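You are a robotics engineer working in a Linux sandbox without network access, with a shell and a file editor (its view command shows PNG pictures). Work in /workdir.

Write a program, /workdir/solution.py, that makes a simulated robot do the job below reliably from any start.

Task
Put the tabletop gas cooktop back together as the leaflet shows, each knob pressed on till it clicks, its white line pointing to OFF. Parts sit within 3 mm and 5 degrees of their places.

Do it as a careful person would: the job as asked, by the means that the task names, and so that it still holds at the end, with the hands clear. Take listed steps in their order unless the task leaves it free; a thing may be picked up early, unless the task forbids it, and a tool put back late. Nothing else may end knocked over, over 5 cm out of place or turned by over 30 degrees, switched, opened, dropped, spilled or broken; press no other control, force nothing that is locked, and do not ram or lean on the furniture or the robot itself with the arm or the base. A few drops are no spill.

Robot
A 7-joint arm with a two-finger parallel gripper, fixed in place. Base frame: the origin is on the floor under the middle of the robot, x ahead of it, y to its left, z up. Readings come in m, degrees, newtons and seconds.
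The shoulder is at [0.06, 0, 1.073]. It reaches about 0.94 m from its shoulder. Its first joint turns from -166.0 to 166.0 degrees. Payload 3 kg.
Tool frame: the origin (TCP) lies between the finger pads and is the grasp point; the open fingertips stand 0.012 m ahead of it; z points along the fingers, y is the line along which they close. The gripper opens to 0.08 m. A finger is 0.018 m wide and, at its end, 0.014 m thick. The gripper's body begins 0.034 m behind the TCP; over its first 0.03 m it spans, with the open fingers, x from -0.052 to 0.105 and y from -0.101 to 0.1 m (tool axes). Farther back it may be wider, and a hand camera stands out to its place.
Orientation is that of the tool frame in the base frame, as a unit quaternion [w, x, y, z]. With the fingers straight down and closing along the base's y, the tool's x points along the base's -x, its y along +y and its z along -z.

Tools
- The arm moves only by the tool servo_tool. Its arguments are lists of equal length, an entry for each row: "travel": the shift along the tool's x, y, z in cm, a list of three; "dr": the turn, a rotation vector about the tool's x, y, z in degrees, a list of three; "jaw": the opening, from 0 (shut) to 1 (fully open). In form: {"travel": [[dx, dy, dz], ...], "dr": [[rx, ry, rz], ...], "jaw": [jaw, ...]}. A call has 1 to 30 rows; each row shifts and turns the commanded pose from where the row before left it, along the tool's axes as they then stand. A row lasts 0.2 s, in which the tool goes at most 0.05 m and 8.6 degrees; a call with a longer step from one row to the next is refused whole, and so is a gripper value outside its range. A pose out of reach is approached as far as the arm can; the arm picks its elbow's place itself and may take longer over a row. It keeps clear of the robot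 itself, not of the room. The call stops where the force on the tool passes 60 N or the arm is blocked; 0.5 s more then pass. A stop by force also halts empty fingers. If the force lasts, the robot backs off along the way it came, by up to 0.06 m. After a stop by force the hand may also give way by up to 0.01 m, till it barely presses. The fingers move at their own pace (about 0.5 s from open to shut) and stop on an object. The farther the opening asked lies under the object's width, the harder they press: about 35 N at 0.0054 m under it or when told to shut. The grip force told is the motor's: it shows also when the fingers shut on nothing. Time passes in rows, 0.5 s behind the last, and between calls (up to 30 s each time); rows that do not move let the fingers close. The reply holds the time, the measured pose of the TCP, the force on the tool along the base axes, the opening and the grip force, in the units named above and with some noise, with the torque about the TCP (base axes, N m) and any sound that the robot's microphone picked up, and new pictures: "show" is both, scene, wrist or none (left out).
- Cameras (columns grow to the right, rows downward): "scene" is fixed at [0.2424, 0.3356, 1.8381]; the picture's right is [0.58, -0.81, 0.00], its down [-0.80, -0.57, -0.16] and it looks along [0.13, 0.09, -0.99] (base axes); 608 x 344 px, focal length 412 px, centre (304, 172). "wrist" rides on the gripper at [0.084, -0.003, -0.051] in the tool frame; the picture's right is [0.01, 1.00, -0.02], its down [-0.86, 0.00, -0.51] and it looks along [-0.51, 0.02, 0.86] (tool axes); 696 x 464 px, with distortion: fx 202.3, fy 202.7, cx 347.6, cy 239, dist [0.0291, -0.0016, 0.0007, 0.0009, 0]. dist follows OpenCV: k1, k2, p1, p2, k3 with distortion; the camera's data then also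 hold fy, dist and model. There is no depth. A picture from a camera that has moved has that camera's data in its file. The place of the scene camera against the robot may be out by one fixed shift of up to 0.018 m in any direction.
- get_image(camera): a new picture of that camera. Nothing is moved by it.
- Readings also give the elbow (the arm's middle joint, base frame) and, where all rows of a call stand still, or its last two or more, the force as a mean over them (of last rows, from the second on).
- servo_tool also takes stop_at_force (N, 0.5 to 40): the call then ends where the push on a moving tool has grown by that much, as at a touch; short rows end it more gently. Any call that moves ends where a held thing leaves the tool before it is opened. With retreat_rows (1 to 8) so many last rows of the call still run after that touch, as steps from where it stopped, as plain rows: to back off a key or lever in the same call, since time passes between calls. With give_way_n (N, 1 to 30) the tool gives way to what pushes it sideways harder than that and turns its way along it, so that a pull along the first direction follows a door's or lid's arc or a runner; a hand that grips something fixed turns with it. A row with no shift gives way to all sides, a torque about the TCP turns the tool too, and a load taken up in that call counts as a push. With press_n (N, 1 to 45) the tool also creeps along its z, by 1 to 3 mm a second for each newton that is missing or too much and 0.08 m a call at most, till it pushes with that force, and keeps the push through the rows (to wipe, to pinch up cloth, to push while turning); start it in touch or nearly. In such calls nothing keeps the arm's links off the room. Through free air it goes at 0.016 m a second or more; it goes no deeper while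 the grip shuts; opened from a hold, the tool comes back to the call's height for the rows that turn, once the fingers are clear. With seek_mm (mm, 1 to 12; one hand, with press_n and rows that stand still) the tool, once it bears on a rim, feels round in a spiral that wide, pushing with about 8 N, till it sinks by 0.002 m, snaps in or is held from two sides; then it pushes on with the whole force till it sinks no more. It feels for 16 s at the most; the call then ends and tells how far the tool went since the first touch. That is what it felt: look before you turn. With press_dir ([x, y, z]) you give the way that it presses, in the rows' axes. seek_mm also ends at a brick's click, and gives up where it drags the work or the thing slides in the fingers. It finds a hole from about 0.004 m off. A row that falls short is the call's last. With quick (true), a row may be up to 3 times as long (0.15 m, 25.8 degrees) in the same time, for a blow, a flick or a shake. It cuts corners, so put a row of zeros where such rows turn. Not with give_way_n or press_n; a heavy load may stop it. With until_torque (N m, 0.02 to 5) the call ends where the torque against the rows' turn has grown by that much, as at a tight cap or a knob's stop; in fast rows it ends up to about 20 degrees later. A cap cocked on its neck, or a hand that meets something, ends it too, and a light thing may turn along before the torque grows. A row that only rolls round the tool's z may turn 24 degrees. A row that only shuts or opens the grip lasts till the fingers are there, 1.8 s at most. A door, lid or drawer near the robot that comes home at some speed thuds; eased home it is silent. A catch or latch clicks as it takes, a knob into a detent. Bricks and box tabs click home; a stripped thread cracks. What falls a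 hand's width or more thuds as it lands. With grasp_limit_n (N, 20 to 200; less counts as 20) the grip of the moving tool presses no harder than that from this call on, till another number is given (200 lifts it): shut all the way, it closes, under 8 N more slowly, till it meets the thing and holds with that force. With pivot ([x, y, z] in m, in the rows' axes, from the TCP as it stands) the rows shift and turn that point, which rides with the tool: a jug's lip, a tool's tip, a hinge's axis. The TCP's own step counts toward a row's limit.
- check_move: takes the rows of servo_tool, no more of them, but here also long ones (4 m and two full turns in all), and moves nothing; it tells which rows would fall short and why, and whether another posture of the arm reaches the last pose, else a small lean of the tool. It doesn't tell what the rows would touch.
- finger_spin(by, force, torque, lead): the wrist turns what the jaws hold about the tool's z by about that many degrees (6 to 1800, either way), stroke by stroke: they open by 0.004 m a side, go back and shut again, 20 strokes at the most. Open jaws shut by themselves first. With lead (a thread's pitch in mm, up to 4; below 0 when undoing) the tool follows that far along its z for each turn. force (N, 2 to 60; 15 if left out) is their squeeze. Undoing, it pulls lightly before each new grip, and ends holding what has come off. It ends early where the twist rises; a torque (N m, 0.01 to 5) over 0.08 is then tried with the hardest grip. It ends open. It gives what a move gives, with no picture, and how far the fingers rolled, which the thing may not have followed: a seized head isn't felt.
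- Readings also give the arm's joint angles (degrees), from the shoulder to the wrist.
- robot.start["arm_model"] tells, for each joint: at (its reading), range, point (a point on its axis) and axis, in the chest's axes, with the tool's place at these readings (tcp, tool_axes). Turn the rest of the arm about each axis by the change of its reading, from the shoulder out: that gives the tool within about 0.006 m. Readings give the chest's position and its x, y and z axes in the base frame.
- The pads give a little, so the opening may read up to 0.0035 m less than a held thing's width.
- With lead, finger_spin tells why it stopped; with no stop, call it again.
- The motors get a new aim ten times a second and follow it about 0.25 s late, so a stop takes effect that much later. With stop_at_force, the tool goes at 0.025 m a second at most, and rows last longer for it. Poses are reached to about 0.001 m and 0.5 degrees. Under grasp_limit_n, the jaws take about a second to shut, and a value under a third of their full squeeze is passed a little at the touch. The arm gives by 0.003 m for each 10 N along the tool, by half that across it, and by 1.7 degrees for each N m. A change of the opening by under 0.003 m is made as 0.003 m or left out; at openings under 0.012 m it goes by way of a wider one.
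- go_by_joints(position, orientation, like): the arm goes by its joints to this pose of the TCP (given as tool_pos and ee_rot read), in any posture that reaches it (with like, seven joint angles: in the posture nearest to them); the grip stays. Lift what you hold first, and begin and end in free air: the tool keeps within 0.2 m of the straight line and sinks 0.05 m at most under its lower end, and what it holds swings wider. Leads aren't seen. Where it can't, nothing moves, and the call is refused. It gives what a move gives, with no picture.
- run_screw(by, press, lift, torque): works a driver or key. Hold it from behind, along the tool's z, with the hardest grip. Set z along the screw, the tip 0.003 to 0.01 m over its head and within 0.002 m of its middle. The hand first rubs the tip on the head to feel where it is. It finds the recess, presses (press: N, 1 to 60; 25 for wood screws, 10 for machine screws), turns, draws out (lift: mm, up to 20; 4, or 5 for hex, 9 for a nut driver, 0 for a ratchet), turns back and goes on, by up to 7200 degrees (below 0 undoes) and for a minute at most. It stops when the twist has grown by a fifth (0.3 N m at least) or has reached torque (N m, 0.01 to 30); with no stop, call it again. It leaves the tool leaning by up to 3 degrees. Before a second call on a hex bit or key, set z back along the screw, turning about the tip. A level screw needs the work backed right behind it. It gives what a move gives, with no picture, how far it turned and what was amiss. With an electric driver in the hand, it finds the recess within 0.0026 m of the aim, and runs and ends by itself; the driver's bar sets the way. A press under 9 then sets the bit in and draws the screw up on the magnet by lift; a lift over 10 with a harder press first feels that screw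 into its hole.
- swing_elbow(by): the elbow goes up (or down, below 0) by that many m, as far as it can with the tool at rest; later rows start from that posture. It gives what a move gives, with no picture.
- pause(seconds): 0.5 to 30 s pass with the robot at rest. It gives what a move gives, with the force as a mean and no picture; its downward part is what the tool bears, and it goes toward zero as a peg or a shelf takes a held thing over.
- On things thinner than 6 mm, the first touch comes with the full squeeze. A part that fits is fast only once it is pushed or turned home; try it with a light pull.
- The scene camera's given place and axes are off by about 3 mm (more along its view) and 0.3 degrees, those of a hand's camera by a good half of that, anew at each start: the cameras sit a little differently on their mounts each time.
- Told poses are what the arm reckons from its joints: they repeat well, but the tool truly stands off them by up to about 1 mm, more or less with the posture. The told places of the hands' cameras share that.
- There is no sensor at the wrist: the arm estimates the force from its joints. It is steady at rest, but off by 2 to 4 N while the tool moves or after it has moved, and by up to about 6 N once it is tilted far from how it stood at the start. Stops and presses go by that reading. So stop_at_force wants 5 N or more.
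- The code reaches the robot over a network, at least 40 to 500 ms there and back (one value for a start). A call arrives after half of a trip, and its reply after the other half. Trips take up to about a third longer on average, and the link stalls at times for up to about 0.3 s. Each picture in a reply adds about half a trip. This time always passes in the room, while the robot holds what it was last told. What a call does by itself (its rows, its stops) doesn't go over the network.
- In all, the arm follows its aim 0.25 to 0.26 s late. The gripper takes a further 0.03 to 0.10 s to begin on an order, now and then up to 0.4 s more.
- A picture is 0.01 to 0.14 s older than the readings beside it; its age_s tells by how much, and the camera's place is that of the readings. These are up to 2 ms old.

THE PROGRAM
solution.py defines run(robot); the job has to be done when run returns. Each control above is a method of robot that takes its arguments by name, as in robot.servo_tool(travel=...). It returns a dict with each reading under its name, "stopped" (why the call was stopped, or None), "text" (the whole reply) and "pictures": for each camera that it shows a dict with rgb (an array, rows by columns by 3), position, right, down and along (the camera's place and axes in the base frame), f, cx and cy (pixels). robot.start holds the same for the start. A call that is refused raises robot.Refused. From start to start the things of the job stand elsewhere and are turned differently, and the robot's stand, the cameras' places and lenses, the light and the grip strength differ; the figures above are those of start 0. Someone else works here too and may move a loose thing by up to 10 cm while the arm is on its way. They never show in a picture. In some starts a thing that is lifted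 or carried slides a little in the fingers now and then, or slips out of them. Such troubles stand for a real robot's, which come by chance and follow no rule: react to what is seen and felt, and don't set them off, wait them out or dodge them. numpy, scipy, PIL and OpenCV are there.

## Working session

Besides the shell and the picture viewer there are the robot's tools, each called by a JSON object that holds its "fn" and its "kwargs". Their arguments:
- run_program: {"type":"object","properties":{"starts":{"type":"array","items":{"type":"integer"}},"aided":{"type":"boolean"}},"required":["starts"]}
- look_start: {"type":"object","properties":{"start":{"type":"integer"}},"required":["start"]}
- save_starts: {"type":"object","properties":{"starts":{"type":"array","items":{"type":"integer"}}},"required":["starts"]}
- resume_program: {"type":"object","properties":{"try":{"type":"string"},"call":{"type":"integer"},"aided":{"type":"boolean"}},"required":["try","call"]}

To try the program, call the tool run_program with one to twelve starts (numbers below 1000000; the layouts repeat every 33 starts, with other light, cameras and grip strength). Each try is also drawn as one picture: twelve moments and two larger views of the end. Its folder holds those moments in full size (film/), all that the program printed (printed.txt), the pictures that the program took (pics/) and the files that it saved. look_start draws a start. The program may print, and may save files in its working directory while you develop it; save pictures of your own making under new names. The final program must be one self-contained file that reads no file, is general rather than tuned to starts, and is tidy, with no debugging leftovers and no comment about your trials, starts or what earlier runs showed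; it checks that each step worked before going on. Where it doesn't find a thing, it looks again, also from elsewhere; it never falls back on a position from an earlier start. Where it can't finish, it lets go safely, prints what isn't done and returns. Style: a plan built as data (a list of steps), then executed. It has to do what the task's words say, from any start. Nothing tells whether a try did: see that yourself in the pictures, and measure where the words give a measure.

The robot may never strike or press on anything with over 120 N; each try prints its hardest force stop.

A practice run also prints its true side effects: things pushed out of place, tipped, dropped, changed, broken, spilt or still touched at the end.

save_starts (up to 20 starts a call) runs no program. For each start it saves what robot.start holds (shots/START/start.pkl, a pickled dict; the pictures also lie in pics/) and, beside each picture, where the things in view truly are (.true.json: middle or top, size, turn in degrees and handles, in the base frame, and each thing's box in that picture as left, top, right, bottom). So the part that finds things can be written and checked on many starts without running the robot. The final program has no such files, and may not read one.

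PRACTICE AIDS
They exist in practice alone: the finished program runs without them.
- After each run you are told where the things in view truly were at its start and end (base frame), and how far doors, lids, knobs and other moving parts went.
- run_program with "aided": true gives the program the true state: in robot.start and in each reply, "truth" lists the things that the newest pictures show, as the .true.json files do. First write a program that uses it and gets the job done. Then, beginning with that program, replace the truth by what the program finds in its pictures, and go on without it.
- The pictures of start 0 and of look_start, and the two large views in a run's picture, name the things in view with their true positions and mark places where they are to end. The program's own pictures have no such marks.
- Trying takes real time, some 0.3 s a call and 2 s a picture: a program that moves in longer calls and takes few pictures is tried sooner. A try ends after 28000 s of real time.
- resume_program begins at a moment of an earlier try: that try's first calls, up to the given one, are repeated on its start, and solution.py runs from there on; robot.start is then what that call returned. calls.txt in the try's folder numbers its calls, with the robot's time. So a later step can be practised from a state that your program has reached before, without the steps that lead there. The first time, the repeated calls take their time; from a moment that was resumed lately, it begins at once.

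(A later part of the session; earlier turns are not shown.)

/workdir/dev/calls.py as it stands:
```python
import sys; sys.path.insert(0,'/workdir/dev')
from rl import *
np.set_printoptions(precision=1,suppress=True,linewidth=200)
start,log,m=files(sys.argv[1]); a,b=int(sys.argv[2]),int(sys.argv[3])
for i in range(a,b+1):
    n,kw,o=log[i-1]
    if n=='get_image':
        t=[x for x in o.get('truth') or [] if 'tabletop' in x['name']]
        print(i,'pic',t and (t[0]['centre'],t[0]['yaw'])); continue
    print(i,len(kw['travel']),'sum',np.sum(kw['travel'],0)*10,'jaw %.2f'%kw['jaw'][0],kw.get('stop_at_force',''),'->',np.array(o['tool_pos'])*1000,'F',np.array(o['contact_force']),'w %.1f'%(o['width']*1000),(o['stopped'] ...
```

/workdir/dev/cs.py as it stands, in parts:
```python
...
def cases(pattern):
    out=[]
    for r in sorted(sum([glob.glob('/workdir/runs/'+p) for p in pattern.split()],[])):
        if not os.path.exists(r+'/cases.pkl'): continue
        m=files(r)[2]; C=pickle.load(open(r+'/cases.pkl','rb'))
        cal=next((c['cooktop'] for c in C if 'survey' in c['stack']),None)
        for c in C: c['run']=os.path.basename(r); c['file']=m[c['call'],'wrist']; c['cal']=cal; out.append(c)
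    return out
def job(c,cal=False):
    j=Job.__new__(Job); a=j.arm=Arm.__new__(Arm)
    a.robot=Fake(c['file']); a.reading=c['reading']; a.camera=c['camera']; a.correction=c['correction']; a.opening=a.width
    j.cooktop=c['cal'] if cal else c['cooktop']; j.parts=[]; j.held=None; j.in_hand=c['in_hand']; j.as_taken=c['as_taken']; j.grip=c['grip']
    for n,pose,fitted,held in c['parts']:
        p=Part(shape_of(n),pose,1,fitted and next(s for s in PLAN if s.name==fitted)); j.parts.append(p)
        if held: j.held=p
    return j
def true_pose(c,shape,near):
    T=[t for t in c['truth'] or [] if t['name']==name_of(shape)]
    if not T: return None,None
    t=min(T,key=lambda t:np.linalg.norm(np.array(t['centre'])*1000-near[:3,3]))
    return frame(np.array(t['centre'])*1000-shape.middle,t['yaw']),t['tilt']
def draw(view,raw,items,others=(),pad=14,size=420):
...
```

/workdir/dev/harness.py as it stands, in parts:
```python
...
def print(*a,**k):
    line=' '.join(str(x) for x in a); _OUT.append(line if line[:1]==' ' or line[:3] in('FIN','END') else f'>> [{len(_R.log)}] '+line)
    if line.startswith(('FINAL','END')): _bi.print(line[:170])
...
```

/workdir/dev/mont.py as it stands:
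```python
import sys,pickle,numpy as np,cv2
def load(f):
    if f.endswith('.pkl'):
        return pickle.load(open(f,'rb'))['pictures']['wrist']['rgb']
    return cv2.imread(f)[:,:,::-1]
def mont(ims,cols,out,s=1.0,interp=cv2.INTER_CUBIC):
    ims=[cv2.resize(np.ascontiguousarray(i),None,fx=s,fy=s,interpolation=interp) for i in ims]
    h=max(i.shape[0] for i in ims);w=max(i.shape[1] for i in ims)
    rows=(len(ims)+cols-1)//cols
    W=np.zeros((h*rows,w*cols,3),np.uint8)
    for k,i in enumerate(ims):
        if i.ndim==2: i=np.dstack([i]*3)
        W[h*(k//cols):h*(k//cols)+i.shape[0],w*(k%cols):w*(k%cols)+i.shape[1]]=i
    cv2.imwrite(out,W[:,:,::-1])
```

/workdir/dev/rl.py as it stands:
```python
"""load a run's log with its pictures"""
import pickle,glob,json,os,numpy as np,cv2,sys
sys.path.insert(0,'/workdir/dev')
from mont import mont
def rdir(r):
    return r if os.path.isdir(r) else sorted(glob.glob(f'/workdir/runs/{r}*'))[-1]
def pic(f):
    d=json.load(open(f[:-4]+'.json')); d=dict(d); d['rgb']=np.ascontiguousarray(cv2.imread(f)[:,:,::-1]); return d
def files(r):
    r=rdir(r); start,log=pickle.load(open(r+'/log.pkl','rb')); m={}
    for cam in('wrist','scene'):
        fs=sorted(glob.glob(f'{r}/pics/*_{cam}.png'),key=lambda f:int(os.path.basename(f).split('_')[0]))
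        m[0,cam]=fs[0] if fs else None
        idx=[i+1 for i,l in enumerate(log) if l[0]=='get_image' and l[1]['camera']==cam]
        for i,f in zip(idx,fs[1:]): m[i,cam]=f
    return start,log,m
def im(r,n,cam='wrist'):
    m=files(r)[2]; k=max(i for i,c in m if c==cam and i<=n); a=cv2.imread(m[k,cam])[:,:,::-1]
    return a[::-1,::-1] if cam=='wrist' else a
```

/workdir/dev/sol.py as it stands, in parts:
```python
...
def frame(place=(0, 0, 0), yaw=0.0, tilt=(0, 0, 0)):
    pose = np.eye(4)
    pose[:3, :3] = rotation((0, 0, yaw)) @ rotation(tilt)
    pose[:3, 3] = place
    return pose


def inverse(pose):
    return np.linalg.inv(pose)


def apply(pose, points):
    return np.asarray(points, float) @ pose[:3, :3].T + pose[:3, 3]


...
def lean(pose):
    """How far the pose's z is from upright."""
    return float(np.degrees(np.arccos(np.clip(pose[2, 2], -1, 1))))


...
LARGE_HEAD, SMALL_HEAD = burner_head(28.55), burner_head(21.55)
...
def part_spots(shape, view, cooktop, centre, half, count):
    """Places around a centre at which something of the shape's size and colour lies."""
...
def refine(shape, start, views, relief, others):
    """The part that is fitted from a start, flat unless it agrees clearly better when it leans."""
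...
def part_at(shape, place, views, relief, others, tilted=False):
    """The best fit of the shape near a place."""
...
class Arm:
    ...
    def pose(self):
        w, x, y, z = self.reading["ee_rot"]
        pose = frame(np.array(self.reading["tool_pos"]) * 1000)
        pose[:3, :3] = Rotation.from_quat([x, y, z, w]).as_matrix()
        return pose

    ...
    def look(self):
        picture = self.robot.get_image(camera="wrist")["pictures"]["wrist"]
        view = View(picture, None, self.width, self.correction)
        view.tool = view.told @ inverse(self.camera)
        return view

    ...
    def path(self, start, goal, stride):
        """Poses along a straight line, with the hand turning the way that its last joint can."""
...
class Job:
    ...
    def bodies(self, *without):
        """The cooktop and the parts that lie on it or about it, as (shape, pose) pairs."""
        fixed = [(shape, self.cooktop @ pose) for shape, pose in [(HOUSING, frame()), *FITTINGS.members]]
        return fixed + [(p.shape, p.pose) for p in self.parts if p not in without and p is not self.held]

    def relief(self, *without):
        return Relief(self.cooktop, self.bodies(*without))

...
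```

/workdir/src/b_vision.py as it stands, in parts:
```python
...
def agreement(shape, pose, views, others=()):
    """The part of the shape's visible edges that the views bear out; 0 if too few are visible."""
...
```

```bash
cd /workdir && grep -n -E "small burner head|survey|MOVED" runs/018_start10/trace.txt | cut -c1-200 | head -20; echo; grep -E "follow_cooktop|release|lower|aim|sits" runs/018_start39/trace.txt | cut -c1-230 | head -70
```

```text
4:  [22 t=48 cpu=10.1] survey 
14:      small burner head 0.73 at [-481.7  223.9  -52.2] yaw 46 lean 36.0 ERR [ -7.9 729.3  -4.4] tilt 36.0/0
48:>> [90] small burner head: the camera can't be brought to the place
49:>> [90] small burner head: the camera can't be brought to the place
50:>> [90] small burner head: the camera can't be brought to the place
51:>> [90] small burner head: the camera can't be brought to the place
52:>> [90] small burner head: the camera can't be brought to the place
53:>> [90] small burner head: the camera can't be brought to the place
54:>> [90] small burner head: the camera can't be brought to the place
55:>> [90] small burner head: the camera can't be brought to the place
56:>> [90] small burner head: the camera can't be brought to the place
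57:>> [90] small burner head: the camera can't be brought to the place
58:>> [90] small burner head: the camera can't be brought to the place
59:>> [90] small burner head: the camera can't be brought to the place
60:>> [91] not done: small burner head

  [38 t=73 cpu=0.0] aim goal [-0.4  0.1] off [ 0.4 -0.2 20.7] twist -2 slack 39
  [44 t=82 cpu=0.0] lower True [ 0.4 -0.4  1.2] [ 0.4 -0.4  1.1] [-0.4  0.6  1. ] [-0.4  0.7  1. ] [-0.1 -0.5  0.8]
  [44] release at [-105.2   29.6    0.7] yaw 15 lean 0.2 F [2.0, 0.8, 4.4]
  [50 t=89 cpu=0.0] follow_cooktop 0.44 0.75 0.74 0.67 seen [-1.3 -0. ] yaw 0.17
  [50 t=89 cpu=0.0] sits large drip bowl True 0.94 off [-0.4 -0.9  0. ] ERR [ 0.5 -0.5  1.3] tilt 0.0/0
  [66 t=112 cpu=0.0] aim goal [-0.4  0.6] off [-0.3 -1.1 21.8] twist 0 slack 55
  [68 t=117 cpu=0.0] lower True [-0.2 -0.6  0.4]
  [68] release at [114.8  30.1   0.5] yaw 60 lean 0.1 F [2.3, 0.1, -0.6]
  [73 t=122 cpu=0.1] follow_cooktop 0.39 0.49 0.72 0.75 seen [-1.8  0.3] yaw 0.09 !!FOLLOWED
  [73 t=122 cpu=0.0] sits small drip bowl True 0.95 off [ 1.6 -0.2  0. ] ERR [-0.1 -0.5  1.3] tilt 0.0/0
  [96 t=155 cpu=0.0] aim goal [ 0.2 -0.1] off [-0.  -0.2 13.4] twist 78 slack 39
  [98 t=159 cpu=0.0] lower True [ 0.1 -0.1  0.2]
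  [98] release at [-104.6   29.8    7.2] yaw 120 lean 0.3 F [1.1, -1.8, 1.0]
  [103 t=166 cpu=0.1] follow_cooktop 0.15 0.60 0.54 0.67 seen [ 1.2 -1. ] yaw -0.61 !!FOLLOWED
  [103 t=166 cpu=0.0] sits large burner head True 0.81 off [-1.8  0.5  0. ] ERR [ 0.1 -0.2  1.2] tilt 0.0/0
  [119 t=188 cpu=0.0] aim goal [-0. -0.] off [ 0.1  0.1 14.8] twist 4 slack 55
  [121 t=192 cpu=0.0] lower False [0.3 1.5 6.7]
  [124 t=194 cpu=0.0] aim goal [-0.1 -0. ] off [ 0.3  0.8 14.2] twist 4 slack 53
  [130 t=202 cpu=0.0] lower True [0.3 1.4 1. ] [0.3 1.4 1. ] [0.3 1.3 1. ] [0.1 0.5 1.3] [0.  0.5 1.3]
  [130] release at [114.6  30.4   8.3] yaw 15 lean 0.1 F [4.6, 7.1, 1.7]
  [136 t=209 cpu=0.1] follow_cooktop 0.19 0.55 0.44 0.73 seen [-1.1  0.9] yaw 0.37 !!FOLLOWED
  [136 t=209 cpu=0.0] sits small burner head True 0.82 off [ 0.8 -0.6  0. ] ERR [-0.1 -0.1  1.2] tilt 0.0/0
  [151 t=231 cpu=0.0] aim goal [-0.  -0.2] off [ 0.1  0.2 11.5] twist -102 slack 37
  [153 t=235 cpu=0.0] lower True [0.3 0.  0.8]
  [153] release at [-104.7   30.1   22. ] yaw -60 lean 0.3 F [0.9, -2.6, -2.0]
  [158 t=243 cpu=0.1] follow_cooktop 0.24 0.37 0.58 0.80 seen [ 1.5 -1.7] yaw -0.47 !!FOLLOWED
  [158 t=243 cpu=0.0] sits large burner cap True 0.88 off [-1.9  0.1 -0. ] ERR [-0.3 -1.2  1. ] tilt 0.0/0
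  [174 t=267 cpu=0.0] aim goal [-0.2  1.4] off [-0.2 -1.1 10.9] twist -26 slack 58
  [176 t=270 cpu=0.0] lower True [0.4 0.2 0.7]
  [176] release at [114.9  31.9  21.9] yaw 15 lean 0.2 F [2.5, -1.9, 0.1]
  [181 t=276 cpu=0.1] follow_cooktop 0.30 0.44 0.73 0.81 seen [-1.8  1.1] yaw 0.45 !!FOLLOWED
  [181 t=276 cpu=0.0] sits small burner cap True 0.82 off [ 1.6 -1.  -0. ] ERR [-0.3 -0.3  1. ] tilt 0.0/0
  [196 t=297 cpu=0.0] aim goal [ 1.8 -0.6] off [-0.5  1.6 22.7] twist 34 slack 97
  [199 t=303 cpu=0.0] lower True [-0.2 -0.6  0.1] [-0.1 -0.3  0.2]
  [199] release at [-103.1   29.     0.2] yaw 90 lean 0.1 F [1.5, -1.2, -4.3]
  [204 t=309 cpu=0.1] follow_cooktop 0.49 0.57 0.56 0.71 seen [ 1.7 -1.2] yaw -0.44
  [204 t=309 cpu=0.0] sits large pan support True 0.92 off [ 1.7 -0.5 -0. ] ERR [-0.2 -0.5  1.2] tilt 0.0/0 dyaw -0.4
  [221 t=333 cpu=0.0] aim goal [3.2 1.7] off [-3.8  0.7 22.5] twist -43 slack 143
  [223 t=335 cpu=0.0] aim goal [3.5 2. ] off [-0.5  0.4 22.6] twist -42 slack 141
  [227 t=342 cpu=0.0] lower True [-0.1  0.5  1.2] [-0.4 -0.4  1.3] [ 0.1 -0.3  1.2]
  [227] release at [118.6  31.9   1.2] yaw 90 lean 0.1 F [-0.8, 0.0, 1.3]
  [232 t=349 cpu=0.1] follow_cooktop 0.57 0.68 0.55 0.75 seen [-0.   0.2] yaw 0.14
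  [232 t=349 cpu=0.0] sits small pan support False 0.98 off [3.6 1.9 1.2] ERR [ 0.1 -1.1  2.4] tilt 0.1/0 dyaw -0.3
  [234 t=352 cpu=0.2] follow_cooktop 0.67 0.69 0.69 0.71 seen [ 0.5 -0. ] yaw 0.08
  [234 t=352 cpu=0.1] sits small pan support False 0.98 off [3.6 1.9 1.2] ERR [ 0.1 -1.1  2.4] tilt 0.1/0 dyaw -0.3
  [236 t=357 cpu=0.3] follow_cooktop 0.64 0.73 0.66 0.70 seen [ 0.8 -0.1] yaw 0.02
  [236 t=357 cpu=0.1] sits small pan support False 0.98 off [3.6 1.9 1.2] ERR [ 0.1 -1.1  2.4] tilt 0.1/0 dyaw -0.3
  [251 t=376 cpu=0.0] aim goal [2.3 0.9] off [-2.   0.9 23.1] twist -40 slack 34
  [253 t=382 cpu=0.0] lower True [ 0.3 -0.1  0.9]
  [253] release at [117.5  31.1   0.9] yaw 90 lean 0.0 F [-1.0, 0.0, -1.8]
  [258 t=388 cpu=0.1] follow_cooktop 0.55 0.59 0.48 0.77 seen [ 0.7 -0.6] yaw -0.03
  [258 t=388 cpu=0.0] sits small pan support False 0.95 off [2.5 1.1 0.9] ERR [ 0.7 -0.2  2.1] tilt 0.0/0 dyaw 0.5
  [260 t=391 cpu=0.2] follow_cooktop 0.72 0.66 0.70 0.69 seen [ 0.3 -0.2] yaw 0.05
  [260 t=391 cpu=0.1] sits small pan support False 0.95 off [2.5 1.1 0.9] ERR [ 0.7 -0.2  2.1] tilt 0.0/0 dyaw 0.5
  [262 t=396 cpu=0.3] follow_cooktop 0.67 0.67 0.67 0.72 seen [ 0.4 -0. ] yaw 0.08
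  [262 t=396 cpu=0.1] sits small pan support False 0.95 off [2.5 1.1 0.9] ERR [ 0.7 -0.2  2.1] tilt 0.0/0 dyaw 0.5
  [277 t=416 cpu=0.0] aim goal [1.8 0.8] off [-1.5  0.2 22.6] twist -40 slack 32
  [279 t=421 cpu=0.0] lower True [0.3 0.4 1. ]
  [279] release at [117.   31.1   1. ] yaw 90 lean 0.1 F [-0.1, -0.3, -4.6]
  [284 t=427 cpu=0.1] follow_cooktop 0.53 0.63 0.54 0.67 seen [0.6 0.1] yaw 0.11
  [284 t=427 cpu=0.0] sits small pan support True 0.97 off [2.5 0.7 0. ] ERR [ 0.4 -0.4  1.2] tilt 0.0/0 dyaw -0.4
  [301 t=457 cpu=0.0] aim goal [1.6 0.2] off [-1.4  1.  17.7] twist -10 slack 166
  [310] release at [-43.2 -87.5   2.4] yaw -0 lean 0.1 F [4.9, -1.8, 2.5]
  [315 t=476 cpu=0.1] follow_cooktop 0.44 0.47 0.66 0.39 seen [1.7 0.9] yaw -0.02
  [315 t=476 cpu=0.0] sits left knob True 0.82 off [1.6 0.  0. ] ERR [ 0.6 -0.9  0.7] tilt 0.0/0 dyaw 0.2
  [334] release at [-220.6 -178.8  -49.9] yaw -60 lean 0.3 F [0.4, -2.6, -0.5]
  [340 t=518 cpu=0.1] follow_cooktop 0.69 0.47 0.74 0.56 seen [0.2 0.4] yaw -0.19
  [357 t=544 cpu=0.0] aim goal [1.5 0.1] off [-1.   0.7 18.3] twist -1 slack 176
  [369] release at [ 47.  -86.5   1.7] yaw -0 lean 0.7 F [4.6, 0.6, -0.1]
  [374 t=567 cpu=0.1] follow_cooktop 0.57 0.59 0.52 0.57 seen [0.2 1.7] yaw 0.22
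```

```bash
cd /workdir && sed -n 1,16p runs/018_start10/trace.txt | cut -c1-160; cat > dev/t1.py <<'E'
from cs import *
C=[c for c in cases('018_start10') if 'survey' in c['stack']]
ims=[]
for c,x in zip(C,(-330,0,330)):
    j=job(c); v=j.arm.look(); tp,_=true_pose(c,SMALL_HEAD,frame())
    print(c['call'], None if tp is None else apply(inverse(j.cooktop),tp[:3,3]), apply(inverse(j.cooktop),v.eye))
    x=np.sign(round(apply(inverse(j.cooktop),v.eye)[0]/200))*330
    for s in part_spots(SMALL_HEAD,v,j.cooktop,apply(j.cooktop,(x*1.15,-20,0)),(210,250),4):
        p=part_at(SMALL_HEAD,s,[v],j.relief(),j.bodies()); print('   ',apply(inverse(j.cooktop),s),round(p.score,2),apply(inverse(j.cooktop),p.pose[:3,3]),round(lean(p.pose)))
    ims.append(pic(c['file'])['rgb'][::-1,::-1])
cv2.imwrite('/tmp/a.png',np.hstack(ims)[:,:,::-1])
E
python dev/t1.py
```

```text
  [4 t=6 cpu=2.8] find_cooktop [652.8 478.  798.5] -56.64
  [15 t=37 cpu=0.0] feel_plate 803.9 seen 802.8 true z 804
  [15 t=37 cpu=0.5] calibrate [654.1 480.1 803.8] -57.07 cam [ 0.4  2.8 -2.1] [-1.4 -0.5  1.9]/10deg
  [22 t=48 cpu=10.1] survey 
      large burner cap 1.00 at [-161.  -182.9  -49. ] yaw 57 lean 0.2 ERR [-2.  -0.2  0.4] tilt 0.2/0
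      small burner cap 1.00 at [ -78.3 -174.3  -48.7] yaw 57 lean 0.0 ERR [-0.8 -0.9  0.7] tilt 0.0/0
      large pan support 1.00 at [-324.1   41.3  -50.1] yaw 90 lean 0.3 ERR [-1.3 -1.3 -0.3] tilt 0.3/0 dyaw -0.0
      small drip bowl 1.00 at [ 279.7 -161.7  -50.2] yaw 57 lean 0.2 ERR [-1.7 -0.6 -0.3] tilt 0.2/0
      small pan support 0.99 at [309.6 104.2 -50.1] yaw 82 lean 0.2 ERR [-1.  -1.1 -0.2] tilt 0.2/0 dyaw 0.3
      cooktop knob 0.99 at [-427.7 -163.6  -50. ] yaw -166 lean 0.1 ERR [-0.7 -0.8  0.2] tilt 0.1/0 dyaw 0.2
      cooktop knob 0.94 at [242.7 -38.7 -49.2] yaw 144 lean 0.3 ERR [-1.5 -0.6  1. ] tilt 0.3/0 dyaw -1.8
      large burner head 0.77 at [  58.  -189.6  -47.6] yaw 57 lean 8.2 ERR [-1.2 -0.4  2.2] tilt 8.2/0
      large drip bowl 0.75 at [-314.2 -135.4  -50.1] yaw 57 lean 0.1 ERR [-1.3 -0.8 -0.2] tilt 0.1/0
      small burner head 0.73 at [-481.7  223.9  -52.2] yaw 46 lean 36.0 ERR [ -7.9 729.3  -4.4] tilt 36.0/0
  [24 t=63 cpu=0.1] measure large drip bowl True 0.91 at [-314.6 -135.   -50.3] yaw 57 lean 0.0 ERR [-1.2 -0.3 -0.4] tilt 0.0/0
  [24 t=63 cpu=0.2] choose_grasp w=3 cost 0.0 fits=True at [-60.3  16.2  17.5] twist 5 tilt 0 slack 70
18 [ 134.74 -160.03  -49.88] [-323.66 -197.69  282.85]
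    [-453.55 -224.05  -50.  ] 0.21 [-452.25 -225.63  -57.98] 0
    [-483.55  218.45  -50.  ] 0.25 [-481.88  222.76  -57.98] 0
    [-561.05 -219.05  -50.  ] 0.12 [-567.75 -223.86  -58.02] 0
    [-453.55  138.45  -50.  ] 0.4 [-453.94  150.01  -57.99] 0
20 [ 134.74 -160.03  -49.88] [   0.99 -188.13  282.83]
    [ 133.45 -161.55  -50.  ] 0.6 [ 141.65 -160.59  -55.33] 13
    [  53.45 -216.55  -50.  ] 0.43 [  51.94 -203.18  -50.23] 15
    [  63.45 -184.05  -50.  ] 0.43 [  64.52 -186.65  -50.02] 0
    [  55.95 -169.05  -50.  ] 0.47 [  59.26 -181.89  -49.94] 0
22 [ 134.74 -160.03  -49.88] [ 331.8  -187.07  283.5 ]
    [ 147.95 -166.55  -50.  ] 0.56 [ 140.21 -162.06  -50.05] 0
    [210.45 -29.05 -50.  ] 0.0 [217.01 -24.86   0.06] 0
    [460.45  48.45 -50.  ] 0.21 [452.69  54.65 -58.91] 18
    [210.45  -6.55 -50.  ] 0.27 [220.57  -4.83  -0.64] 10
```

View /tmp/a.png

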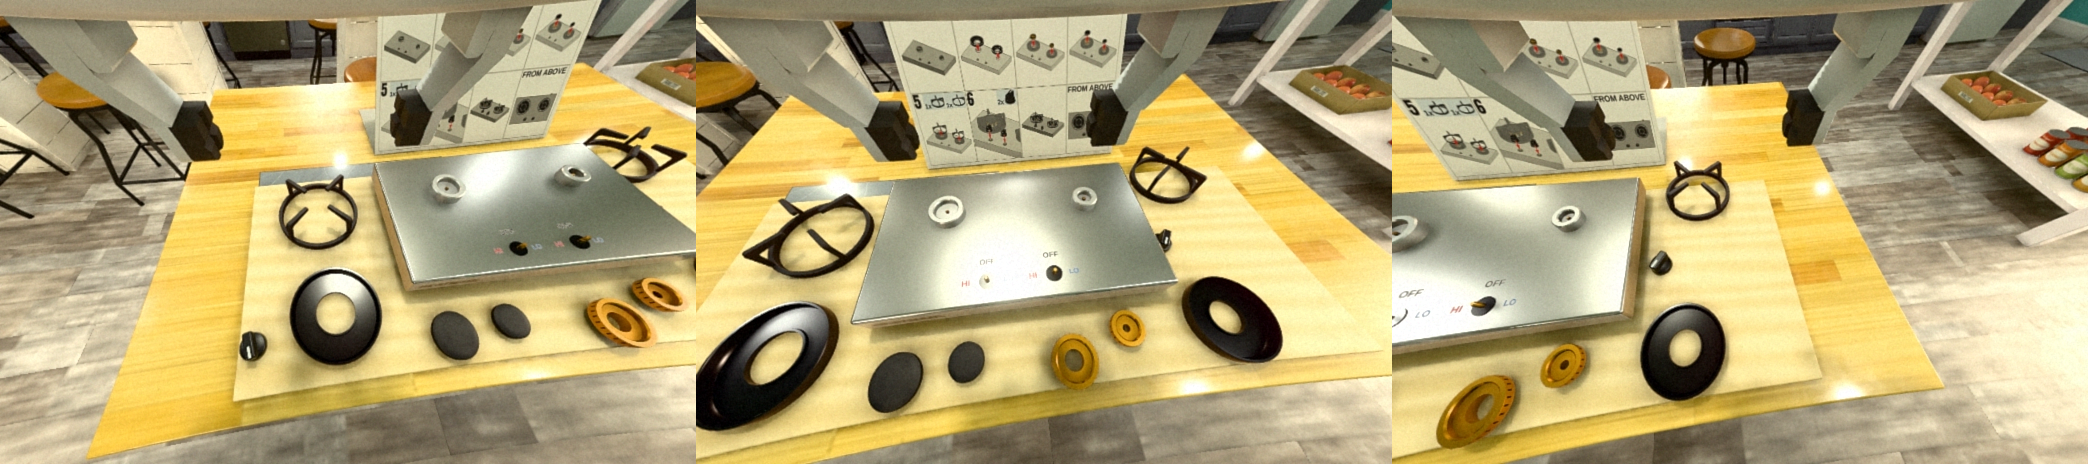

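```bash
cd /workdir && cat > dev/t1.py <<'E'
from cs import *
C=[c for c in cases('018_start10') if 'survey' in c['stack']]
rows=[]
for c in C[1:]:
  ims=[]
  for sh in (SMALL_HEAD,LARGE_HEAD):
    j=job(c); v=j.arm.look(); tp,_=true_pose(c,sh,frame())
    p=part_at(sh,tp[:3,3],[v],j.relief(),j.bodies()); q=refine(sh,tp,[v],j.relief(),j.bodies())
    print(agreement(sh,tp,[v]),p.score,p.pose[:3,3]-tp[:3,3],q.score,q.pose[:3,3]-tp[:3,3],lean(q.pose))
    raw=pic(c['file'])['rgb']
    ims+=[draw(v,raw,[(sh,tp,(0,0,255))][:0]+[(sh,q.pose,(0,0,255))]),draw(v,raw,[(sh,p.pose,(255,0,0))])]
  rows.append(np.hstack(ims))
cv2.imwrite('/tmp/a.png',np.vstack(rows)[:,:,::-1])
E
python dev/t1.py
```

```text
0.5174296130980067 0.6073216272506563 [ 3.05 -5.82 -4.71] 0.5916533873327254 [ 3.55 -6.36 -6.09] 13.418853302266395
0.6174480628120116 0.778795772860411 [-0.55 -1.51  2.72] 0.734711564168846 [-0.49 -1.56  2.55] 8.300455179073506
0.5991839063760253 0.8254507205915712 [-1.05  0.03  0.48] 0.8149648207614548 [-1.08  0.14  0.33] 0.19787132804442487
0.47003788315392186 0.7613410736189619 [-0.62  0.83  0.19] 0.7385511704656093 [-0.65  0.86  0.16] 0.05260765664054547
```

View /tmp/a.png

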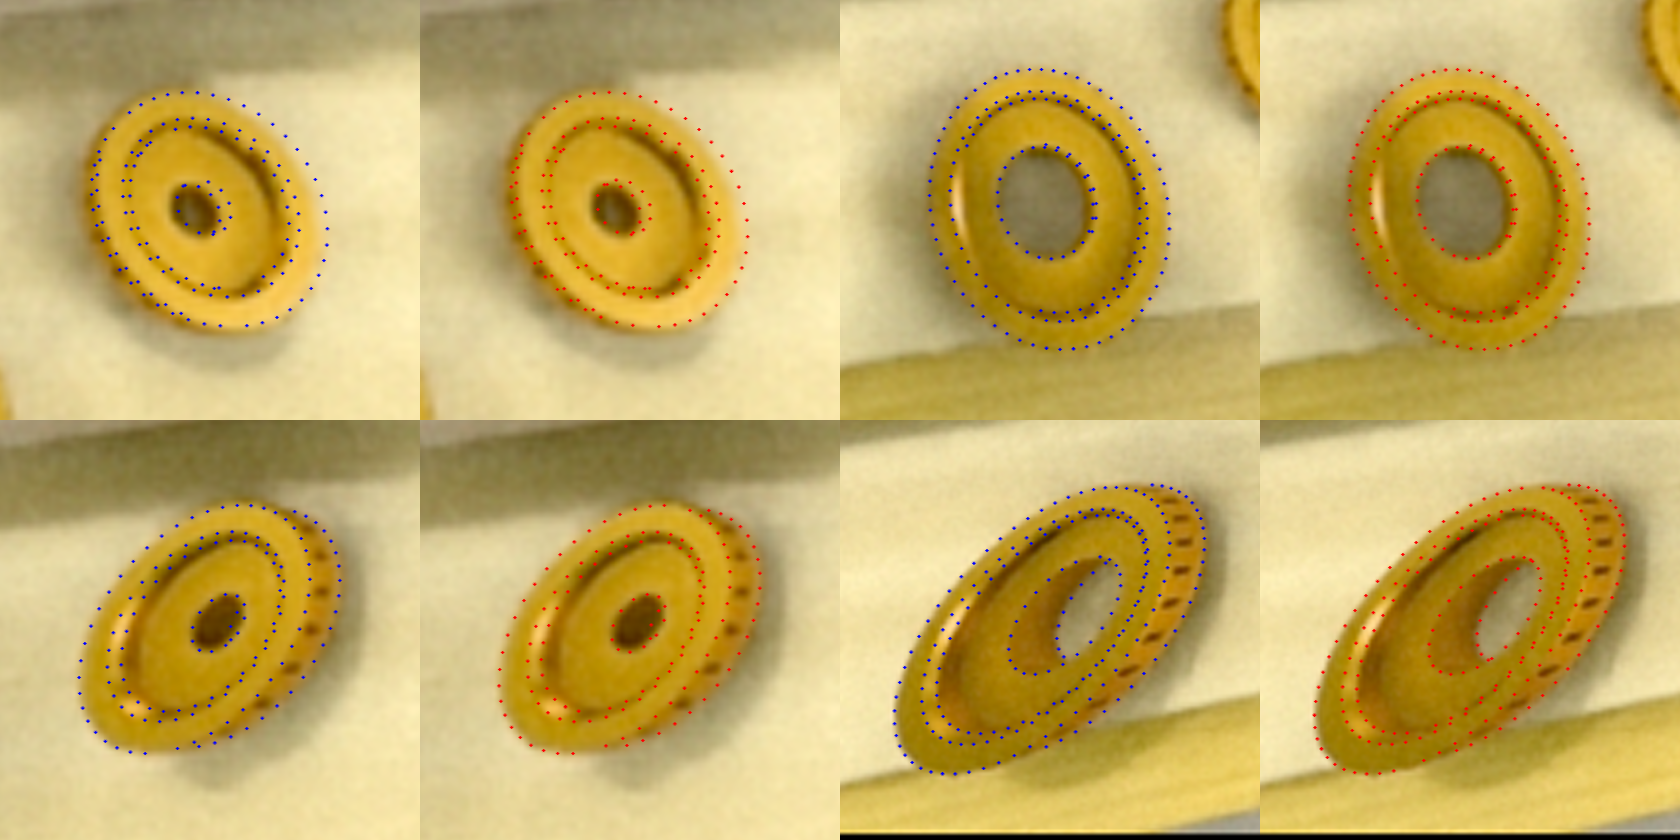

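```bash
cd /workdir && grep -E "follow_cooktop|release|lower|aim|press" runs/018_start1/trace.txt | cut -c1-200 | sed 's/cpu=[0-9.]*//' | head -44; cat > dev/ct.py <<'E'
import sys; sys.path.insert(0,'/workdir/dev')
from rl import *
for r in sorted(glob.glob('/workdir/runs/'+sys.argv[1]+'*')):
    start,log,m=files(r); last=None; out=[]
    for i,(n,kw,o) in enumerate(log):
        t=[x for x in o.get('truth') or [] if 'tabletop' in x['name']]
        if t:
            c=np.array(t[0]['centre'])*1000
            if last is None: first=last=c
            if np.abs(c-last).max()>0.5: out.append(f"{i+1}:{(c-first)[:2].round().astype(int)}"); last=c
    print(os.path.basename(r),' '.join(out))
E
python dev/ct.py 018; python dev/ct.py 012
```

```text
  [37 t=73 ] aim goal [0. 0.] off [ 0.2  0.7 20.6] twist 11 slack 35
  [39 t=78 ] lower True [0.2 0.2 0.8]
  [39] release at [-105.2   30.2    0.7] yaw 75 lean 0.2 F [0.0, 0.7, 1.1]
  [44 t=83 ] follow_cooktop 0.54 0.52 0.53 0.69 seen [-0.6 -1. ] yaw -0.72
  [60 t=107 ] aim goal [-1.2  0.7] off [-1.1 -1.5 21.7] twist -2 slack 51
  [63 t=113 ] lower True [ 0.5 -0.2  0.5] [ 0.1 -0.1  0.5]
  [63] release at [113.9  30.8   0.5] yaw 105 lean 0.1 F [0.9, -1.7, 0.1]
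  [68 t=118 ] follow_cooktop 0.56 0.60 0.63 0.62 seen [-1.   0.1] yaw -0.19
  [83 t=141 ] aim goal [0. 0.] off [ 0.2  0.1 13.7] twist 75 slack 23
  [85 t=145 ] lower True [ 0.4 -0.2  0.6]
  [85] release at [-104.6   30.3    7.6] yaw 150 lean 0.2 F [0.7, -1.4, -2.2]
  [90 t=153 ] follow_cooktop 0.42 0.64 0.41 0.64 seen [-0.1 -1.7] yaw -0.64
  [106 t=177 ] aim goal [0. 0.] off [-0.1  0.2 13.8] twist 1 slack 51
  [110 t=183 ] lower True [0.4 0.4 0.4] [0.3 0.4 0.4] [-0.5  0.1  0.4]
  [110] release at [114.9  29.5   7.4] yaw 90 lean 0.3 F [0.0, 1.3, 1.9]
  [115 t=188 ] follow_cooktop 0.51 0.66 0.55 0.62 seen [-1.1  0.2] yaw -0.04
  [130 t=209 ] aim goal [-0.2  0.3] off [-0.7 -0.2 11.8] twist 15 slack 24
  [133 t=214 ] lower True [ 0.6 -0.1  0.6] [ 0.2 -0.2  1.2]
  [133] release at [-104.9   30.6   22.4] yaw 105 lean 0.1 F [0.1, 0.1, -1.1]
  [138 t=220 ] follow_cooktop 0.45 0.59 0.43 0.63 seen [-0.3 -0.5] yaw -0.31
  [154 t=242 ] aim goal [-0.3  0.5] off [-0.5 -0.8 12.3] twist 47 slack 51
  [158 t=248 ] lower True [ 0.9 -0.1  0.6] [-0.5  0.5  0.5] [-0.5 -0.1  1.2]
  [158] release at [114.7  30.   22.4] yaw 105 lean 0.2 F [1.5, 0.3, -2.0]
  [163 t=254 ] follow_cooktop 0.65 0.64 0.61 0.68 seen [ 0.2 -0.3] yaw 0.02
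  [178 t=276 ] aim goal [-0.7  0.9] off [-0.8 -0.8 23. ] twist 32 slack 106
  [184 t=285 ] lower True [-0.1 -0.7  0.3] [-0.2 -0.6  0.3] [-0.9  0.2  0.7] [-0.   0.5  0.5] [0.2 0.6 0.5]
  [184] release at [-106.2   31.2    0.4] yaw 90 lean 0.1 F [-0.4, 0.3, -2.3]
  [189 t=290 ] follow_cooktop 0.48 0.48 0.52 0.52 seen [ 0.9 -1.1] yaw 0.29
  [191 t=294 ] follow_cooktop 0.51 0.61 0.53 0.61 seen [ 0.4 -0.1] yaw -0.33
  [193 t=299 ] follow_cooktop 0.44 0.46 0.42 0.49 seen [ 0.5 -0. ] yaw -0.39
  [207 t=317 ] aim goal [-0.7  0.8] off [-0.6 -0.7 23. ] twist 31 slack 83
  [211 t=324 ] lower True [ 0.5 -0.5  0.3] [-0.4  1.2  0.7] [ 0.2 -0.5  0.4]
  [211] release at [-105.3   30.9    0.5] yaw 90 lean 0.3 F [-0.2, -0.1, -0.9]
  [216 t=330 ] follow_cooktop 0.40 0.48 0.49 0.50 seen [-0.1 -1.2] yaw 0.01
  [233 t=356 ] aim goal [-0.8  0.2] off [-0.4 -0.4 23.4] twist -46 slack 118
  [238 t=365 ] lower True [-0.4 -0.5  0.7] [-0.4 -0.5  0.8] [0.1 1.  1. ] [-0.2  0.3  0.7]
  [238] release at [113.8  30.2   0.7] yaw 90 lean 0.2 F [0.1, 1.3, -1.8]
  [243 t=371 ] follow_cooktop 0.39 0.67 0.54 0.67 seen [-0.9  0.2] yaw -0.02
  [260 t=398 ] aim goal [ 0. -0.] off [ 0.9  0.2 17.7] twist -13 slack 185
  [272 t=415 ] press_home 43.2:0 29.7:1 29.6:6 29.6:12 29.5:17 29.5:23 29.5:29 29.6:35 29.3:40 28.5:41 26.6:38* 26.6:1
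  [272] release at [-45.  -86.4   0.2] yaw -0 lean 1.0 F [4.0, 3.5, 1.0]
  [277 t=421 ] follow_cooktop 0.70 0.47 0.80 0.33 seen [-0.2  0.5] yaw -0.30
  [298 t=456 ] aim goal [0.1 0.1] off [ 0.   0.1 18.7] twist 175 slack 165
  [308 t=470 ] press_home 46.2:1 42.9:-1 28.0:0 27.8:7 27.8:13 27.7:19 27.7:24 27.6:31 27.3:35 25.4:37* 25.4:0
018_start1 270:[1 0]
018_start10 42:[ 2 -1]
018_start39 129:[ 0 -1]
018_start4 
012_start1 130:[0 1] 205:[0 2] 256:[0 3]
012_start10 110:[ 2 -3]
012_start11 244:[1 0]
012_start4 
```

```bash
cd /workdir && sed -n 17,26p runs/018_start10/trace.txt | cut -c1-200; python dev/calls.py 018_start10 36 50; grep -E "sits.*False" runs/018_start1/trace.txt runs/018_start4/trace.txt | cut -c1-200
```

```text
  [27 t=68 cpu=0.1] measure large drip bowl True 0.87 at [-314.4 -134.9  -49.9] yaw 57 lean 0.2 ERR [-1.1 -0.3  0. ] tilt 0.2/0
  [32 t=76 cpu=0.1] check_hold w=2.7 score 0.84 d=[ 1.6 -0.4  0.2] r=[-0.1 -0.   0. ] ERR [-0.9 -0.2 -0.6] tilt 0.3/0 at [-313.3 -136.6  -25.5] yaw 57 lean 0.3
  [35 t=81 cpu=0.1] check_hold w=2.7 score 0.82 d=[0.1 0.1 0.2] r=[-0.2  0.  -0. ] ERR [-0.9  0.3 -0.4] tilt 0.2/0 at [-104.3   30.6   37.7] yaw 60 lean 0.2
  [37 t=83 cpu=0.2] check_hold w=2.7 score 0.72 d=[ 0.1 -0.   0.1] r=[-0.1 -0.  -0. ] ERR [-0.6  0.1 -0.5] tilt 0.2/0 at [-104.6   29.9   20.7] yaw 60 lean 0.2
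  [37 t=83 cpu=0.0] aim goal [-0.  0.] off [ 0.3 -0.2 20.6] twist 28 slack 26
  [41 t=91 cpu=0.0] lower True [0.6 0.8 0.1] [-0.5 -0.2  0.4] [ 0.2  0.4 -0.1]
  [41] release at [-105.1   30.3   -0. ] yaw 60 lean 0.1 F [-0.1, 1.2, -0.4]
  [46 t=98 cpu=0.1] follow_cooktop 0.23 0.44 0.75 0.72 seen [1.7 1.9] yaw -0.58 !!FOLLOWED
  [46 t=98 cpu=0.0] sits large drip bowl True 0.83 off [-0.2 -1.4 -0. ] ERR [-0.6 -0.1 -0.1] tilt 0.0/0
  [48 t=102 cpu=0.1] measure small drip bowl True 0.81 at [ 279.2 -159.4  -50.2] yaw 58 lean 0.1 ERR [-0.7  0.5 -0.2] tilt 0.1/0
36 3 sum [-0.   0.1 17. ] jaw 0.00 12 -> [562.3 599.1 842.2] F [-0.4  2.3 -1. ] w 2.7 
37 pic ([0.659, 0.483, 0.787], -57.0)
38 1 sum [-0.1  0.1  2.9] jaw 0.00 12 -> [561.9 599.9 839.6] F [-0.5  1.6 -0.5] w 2.7 
39 12 sum [ 0.1  0.  17.5] jaw 0.00 7.0 -> [562.6 600.  821.6] F [-0.8  1.7 -0.2] w 2.7 
40 1 sum [ 0.5  0.3 -0.2] jaw 0.00 7.0 -> [561.5 599.  821.9] F [-0.1  1.8 -1.8] w 2.7 
41 1 sum [-0.2 -0.3 -0. ] jaw 0.00 7.0 -> [562.2 599.6 821.4] F [-0.1  1.2 -0.4] w 2.7 
42 1 sum [-0.  0.  0.] jaw 0.12  -> [562.4 599.5 821.5] F [-0.2  1.7 -0.1] w 9.4 
43 4 sum [  0.1  -0.1 -35. ] jaw 0.12  -> [562.4 599.5 856.4] F [-1.7 -0.2 -1.9] w 9.4 
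44 1 sum [0. 0. 0.] jaw 0.00  -> [562.3 599.6 856.4] F [-1.6 -0.2 -1.8] w 0.0 
45 5 sum [ 22.1 -47.1 -57.1] jaw 1.00  -> [595.5 559.1 913.9] F [-1.3  0.4 -0.3] w 79.7 
46 pic ([0.661, 0.482, 0.787], -57.0)
47 10 sum [ 143.9 -375.3   25.9] jaw 1.00  -> [672.3 159.  887.7] F [-1.2  2.4 -1.3] w 79.7 
48 pic ([0.661, 0.482, 0.787], -57.0)
49 2 sum [  1.2 -52.9  57. ] jaw 0.20  -> [685.  108.  830.6] F [-0.5 -0.7 -0.4] w 16.2 
50 3 sum [ 0.  -0.1 31.7] jaw 0.20 12 -> [684.6 107.7 798.7] F [-0.1 -0.2 -0.1] w 16.2 
runs/018_start1/trace.txt:  [189 t=290 cpu=0.0] sits large pan support False 0.99 off [-1.2  1.2  0.4] ERR [-0.1 -0.4  1.1] tilt 0.1/0 dyaw -0.2
runs/018_start1/trace.txt:  [191 t=294 cpu=0.1] sits large pan support False 0.99 off [-1.2  1.2  0.4] ERR [-0.1 -0.4  1.1] tilt 0.1/0 dyaw -0.2
runs/018_start1/trace.txt:  [193 t=299 cpu=0.1] sits large pan support False 0.99 off [-1.2  1.2  0.4] ERR [-0.1 -0.4  1.1] tilt 0.1/0 dyaw -0.2
runs/018_start1/trace.txt:  [316 t=484 cpu=0.0] sits large pan support False 0.95 off [-1.   1.2  0. ] ERR [-1.1  0.4  0.7] tilt 0.0/0 dyaw -0.3
runs/018_start1/trace.txt:  [318 t=487 cpu=0.1] sits large pan support False 0.95 off [-1.   1.2  0. ] ERR [-1.1  0.4  0.7] tilt 0.0/0 dyaw -0.3
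runs/018_start1/trace.txt:  [320 t=492 cpu=0.1] sits large pan support False 0.95 off [-1.   1.2  0. ] ERR [-1.1  0.4  0.7] tilt 0.0/0 dyaw -0.3
runs/018_start4/trace.txt:  [278 t=345 cpu=0.0] sits small pan support False 0.93 off [1.2 0.9 0. ] ERR [1.9 0.8 0.8] tilt 0.0/0 dyaw 0.3
runs/018_start4/trace.txt:  [280 t=348 cpu=0.1] sits small pan support False 0.93 off [1.2 0.9 0. ] ERR [1.9 0.8 0.8] tilt 0.0/0 dyaw 0.3
runs/018_start4/trace.txt:  [282 t=352 cpu=0.1] sits small pan support False 0.93 off [1.2 0.9 0. ] ERR [1.9 0.8 0.8] tilt 0.0/0 dyaw 0.3
```

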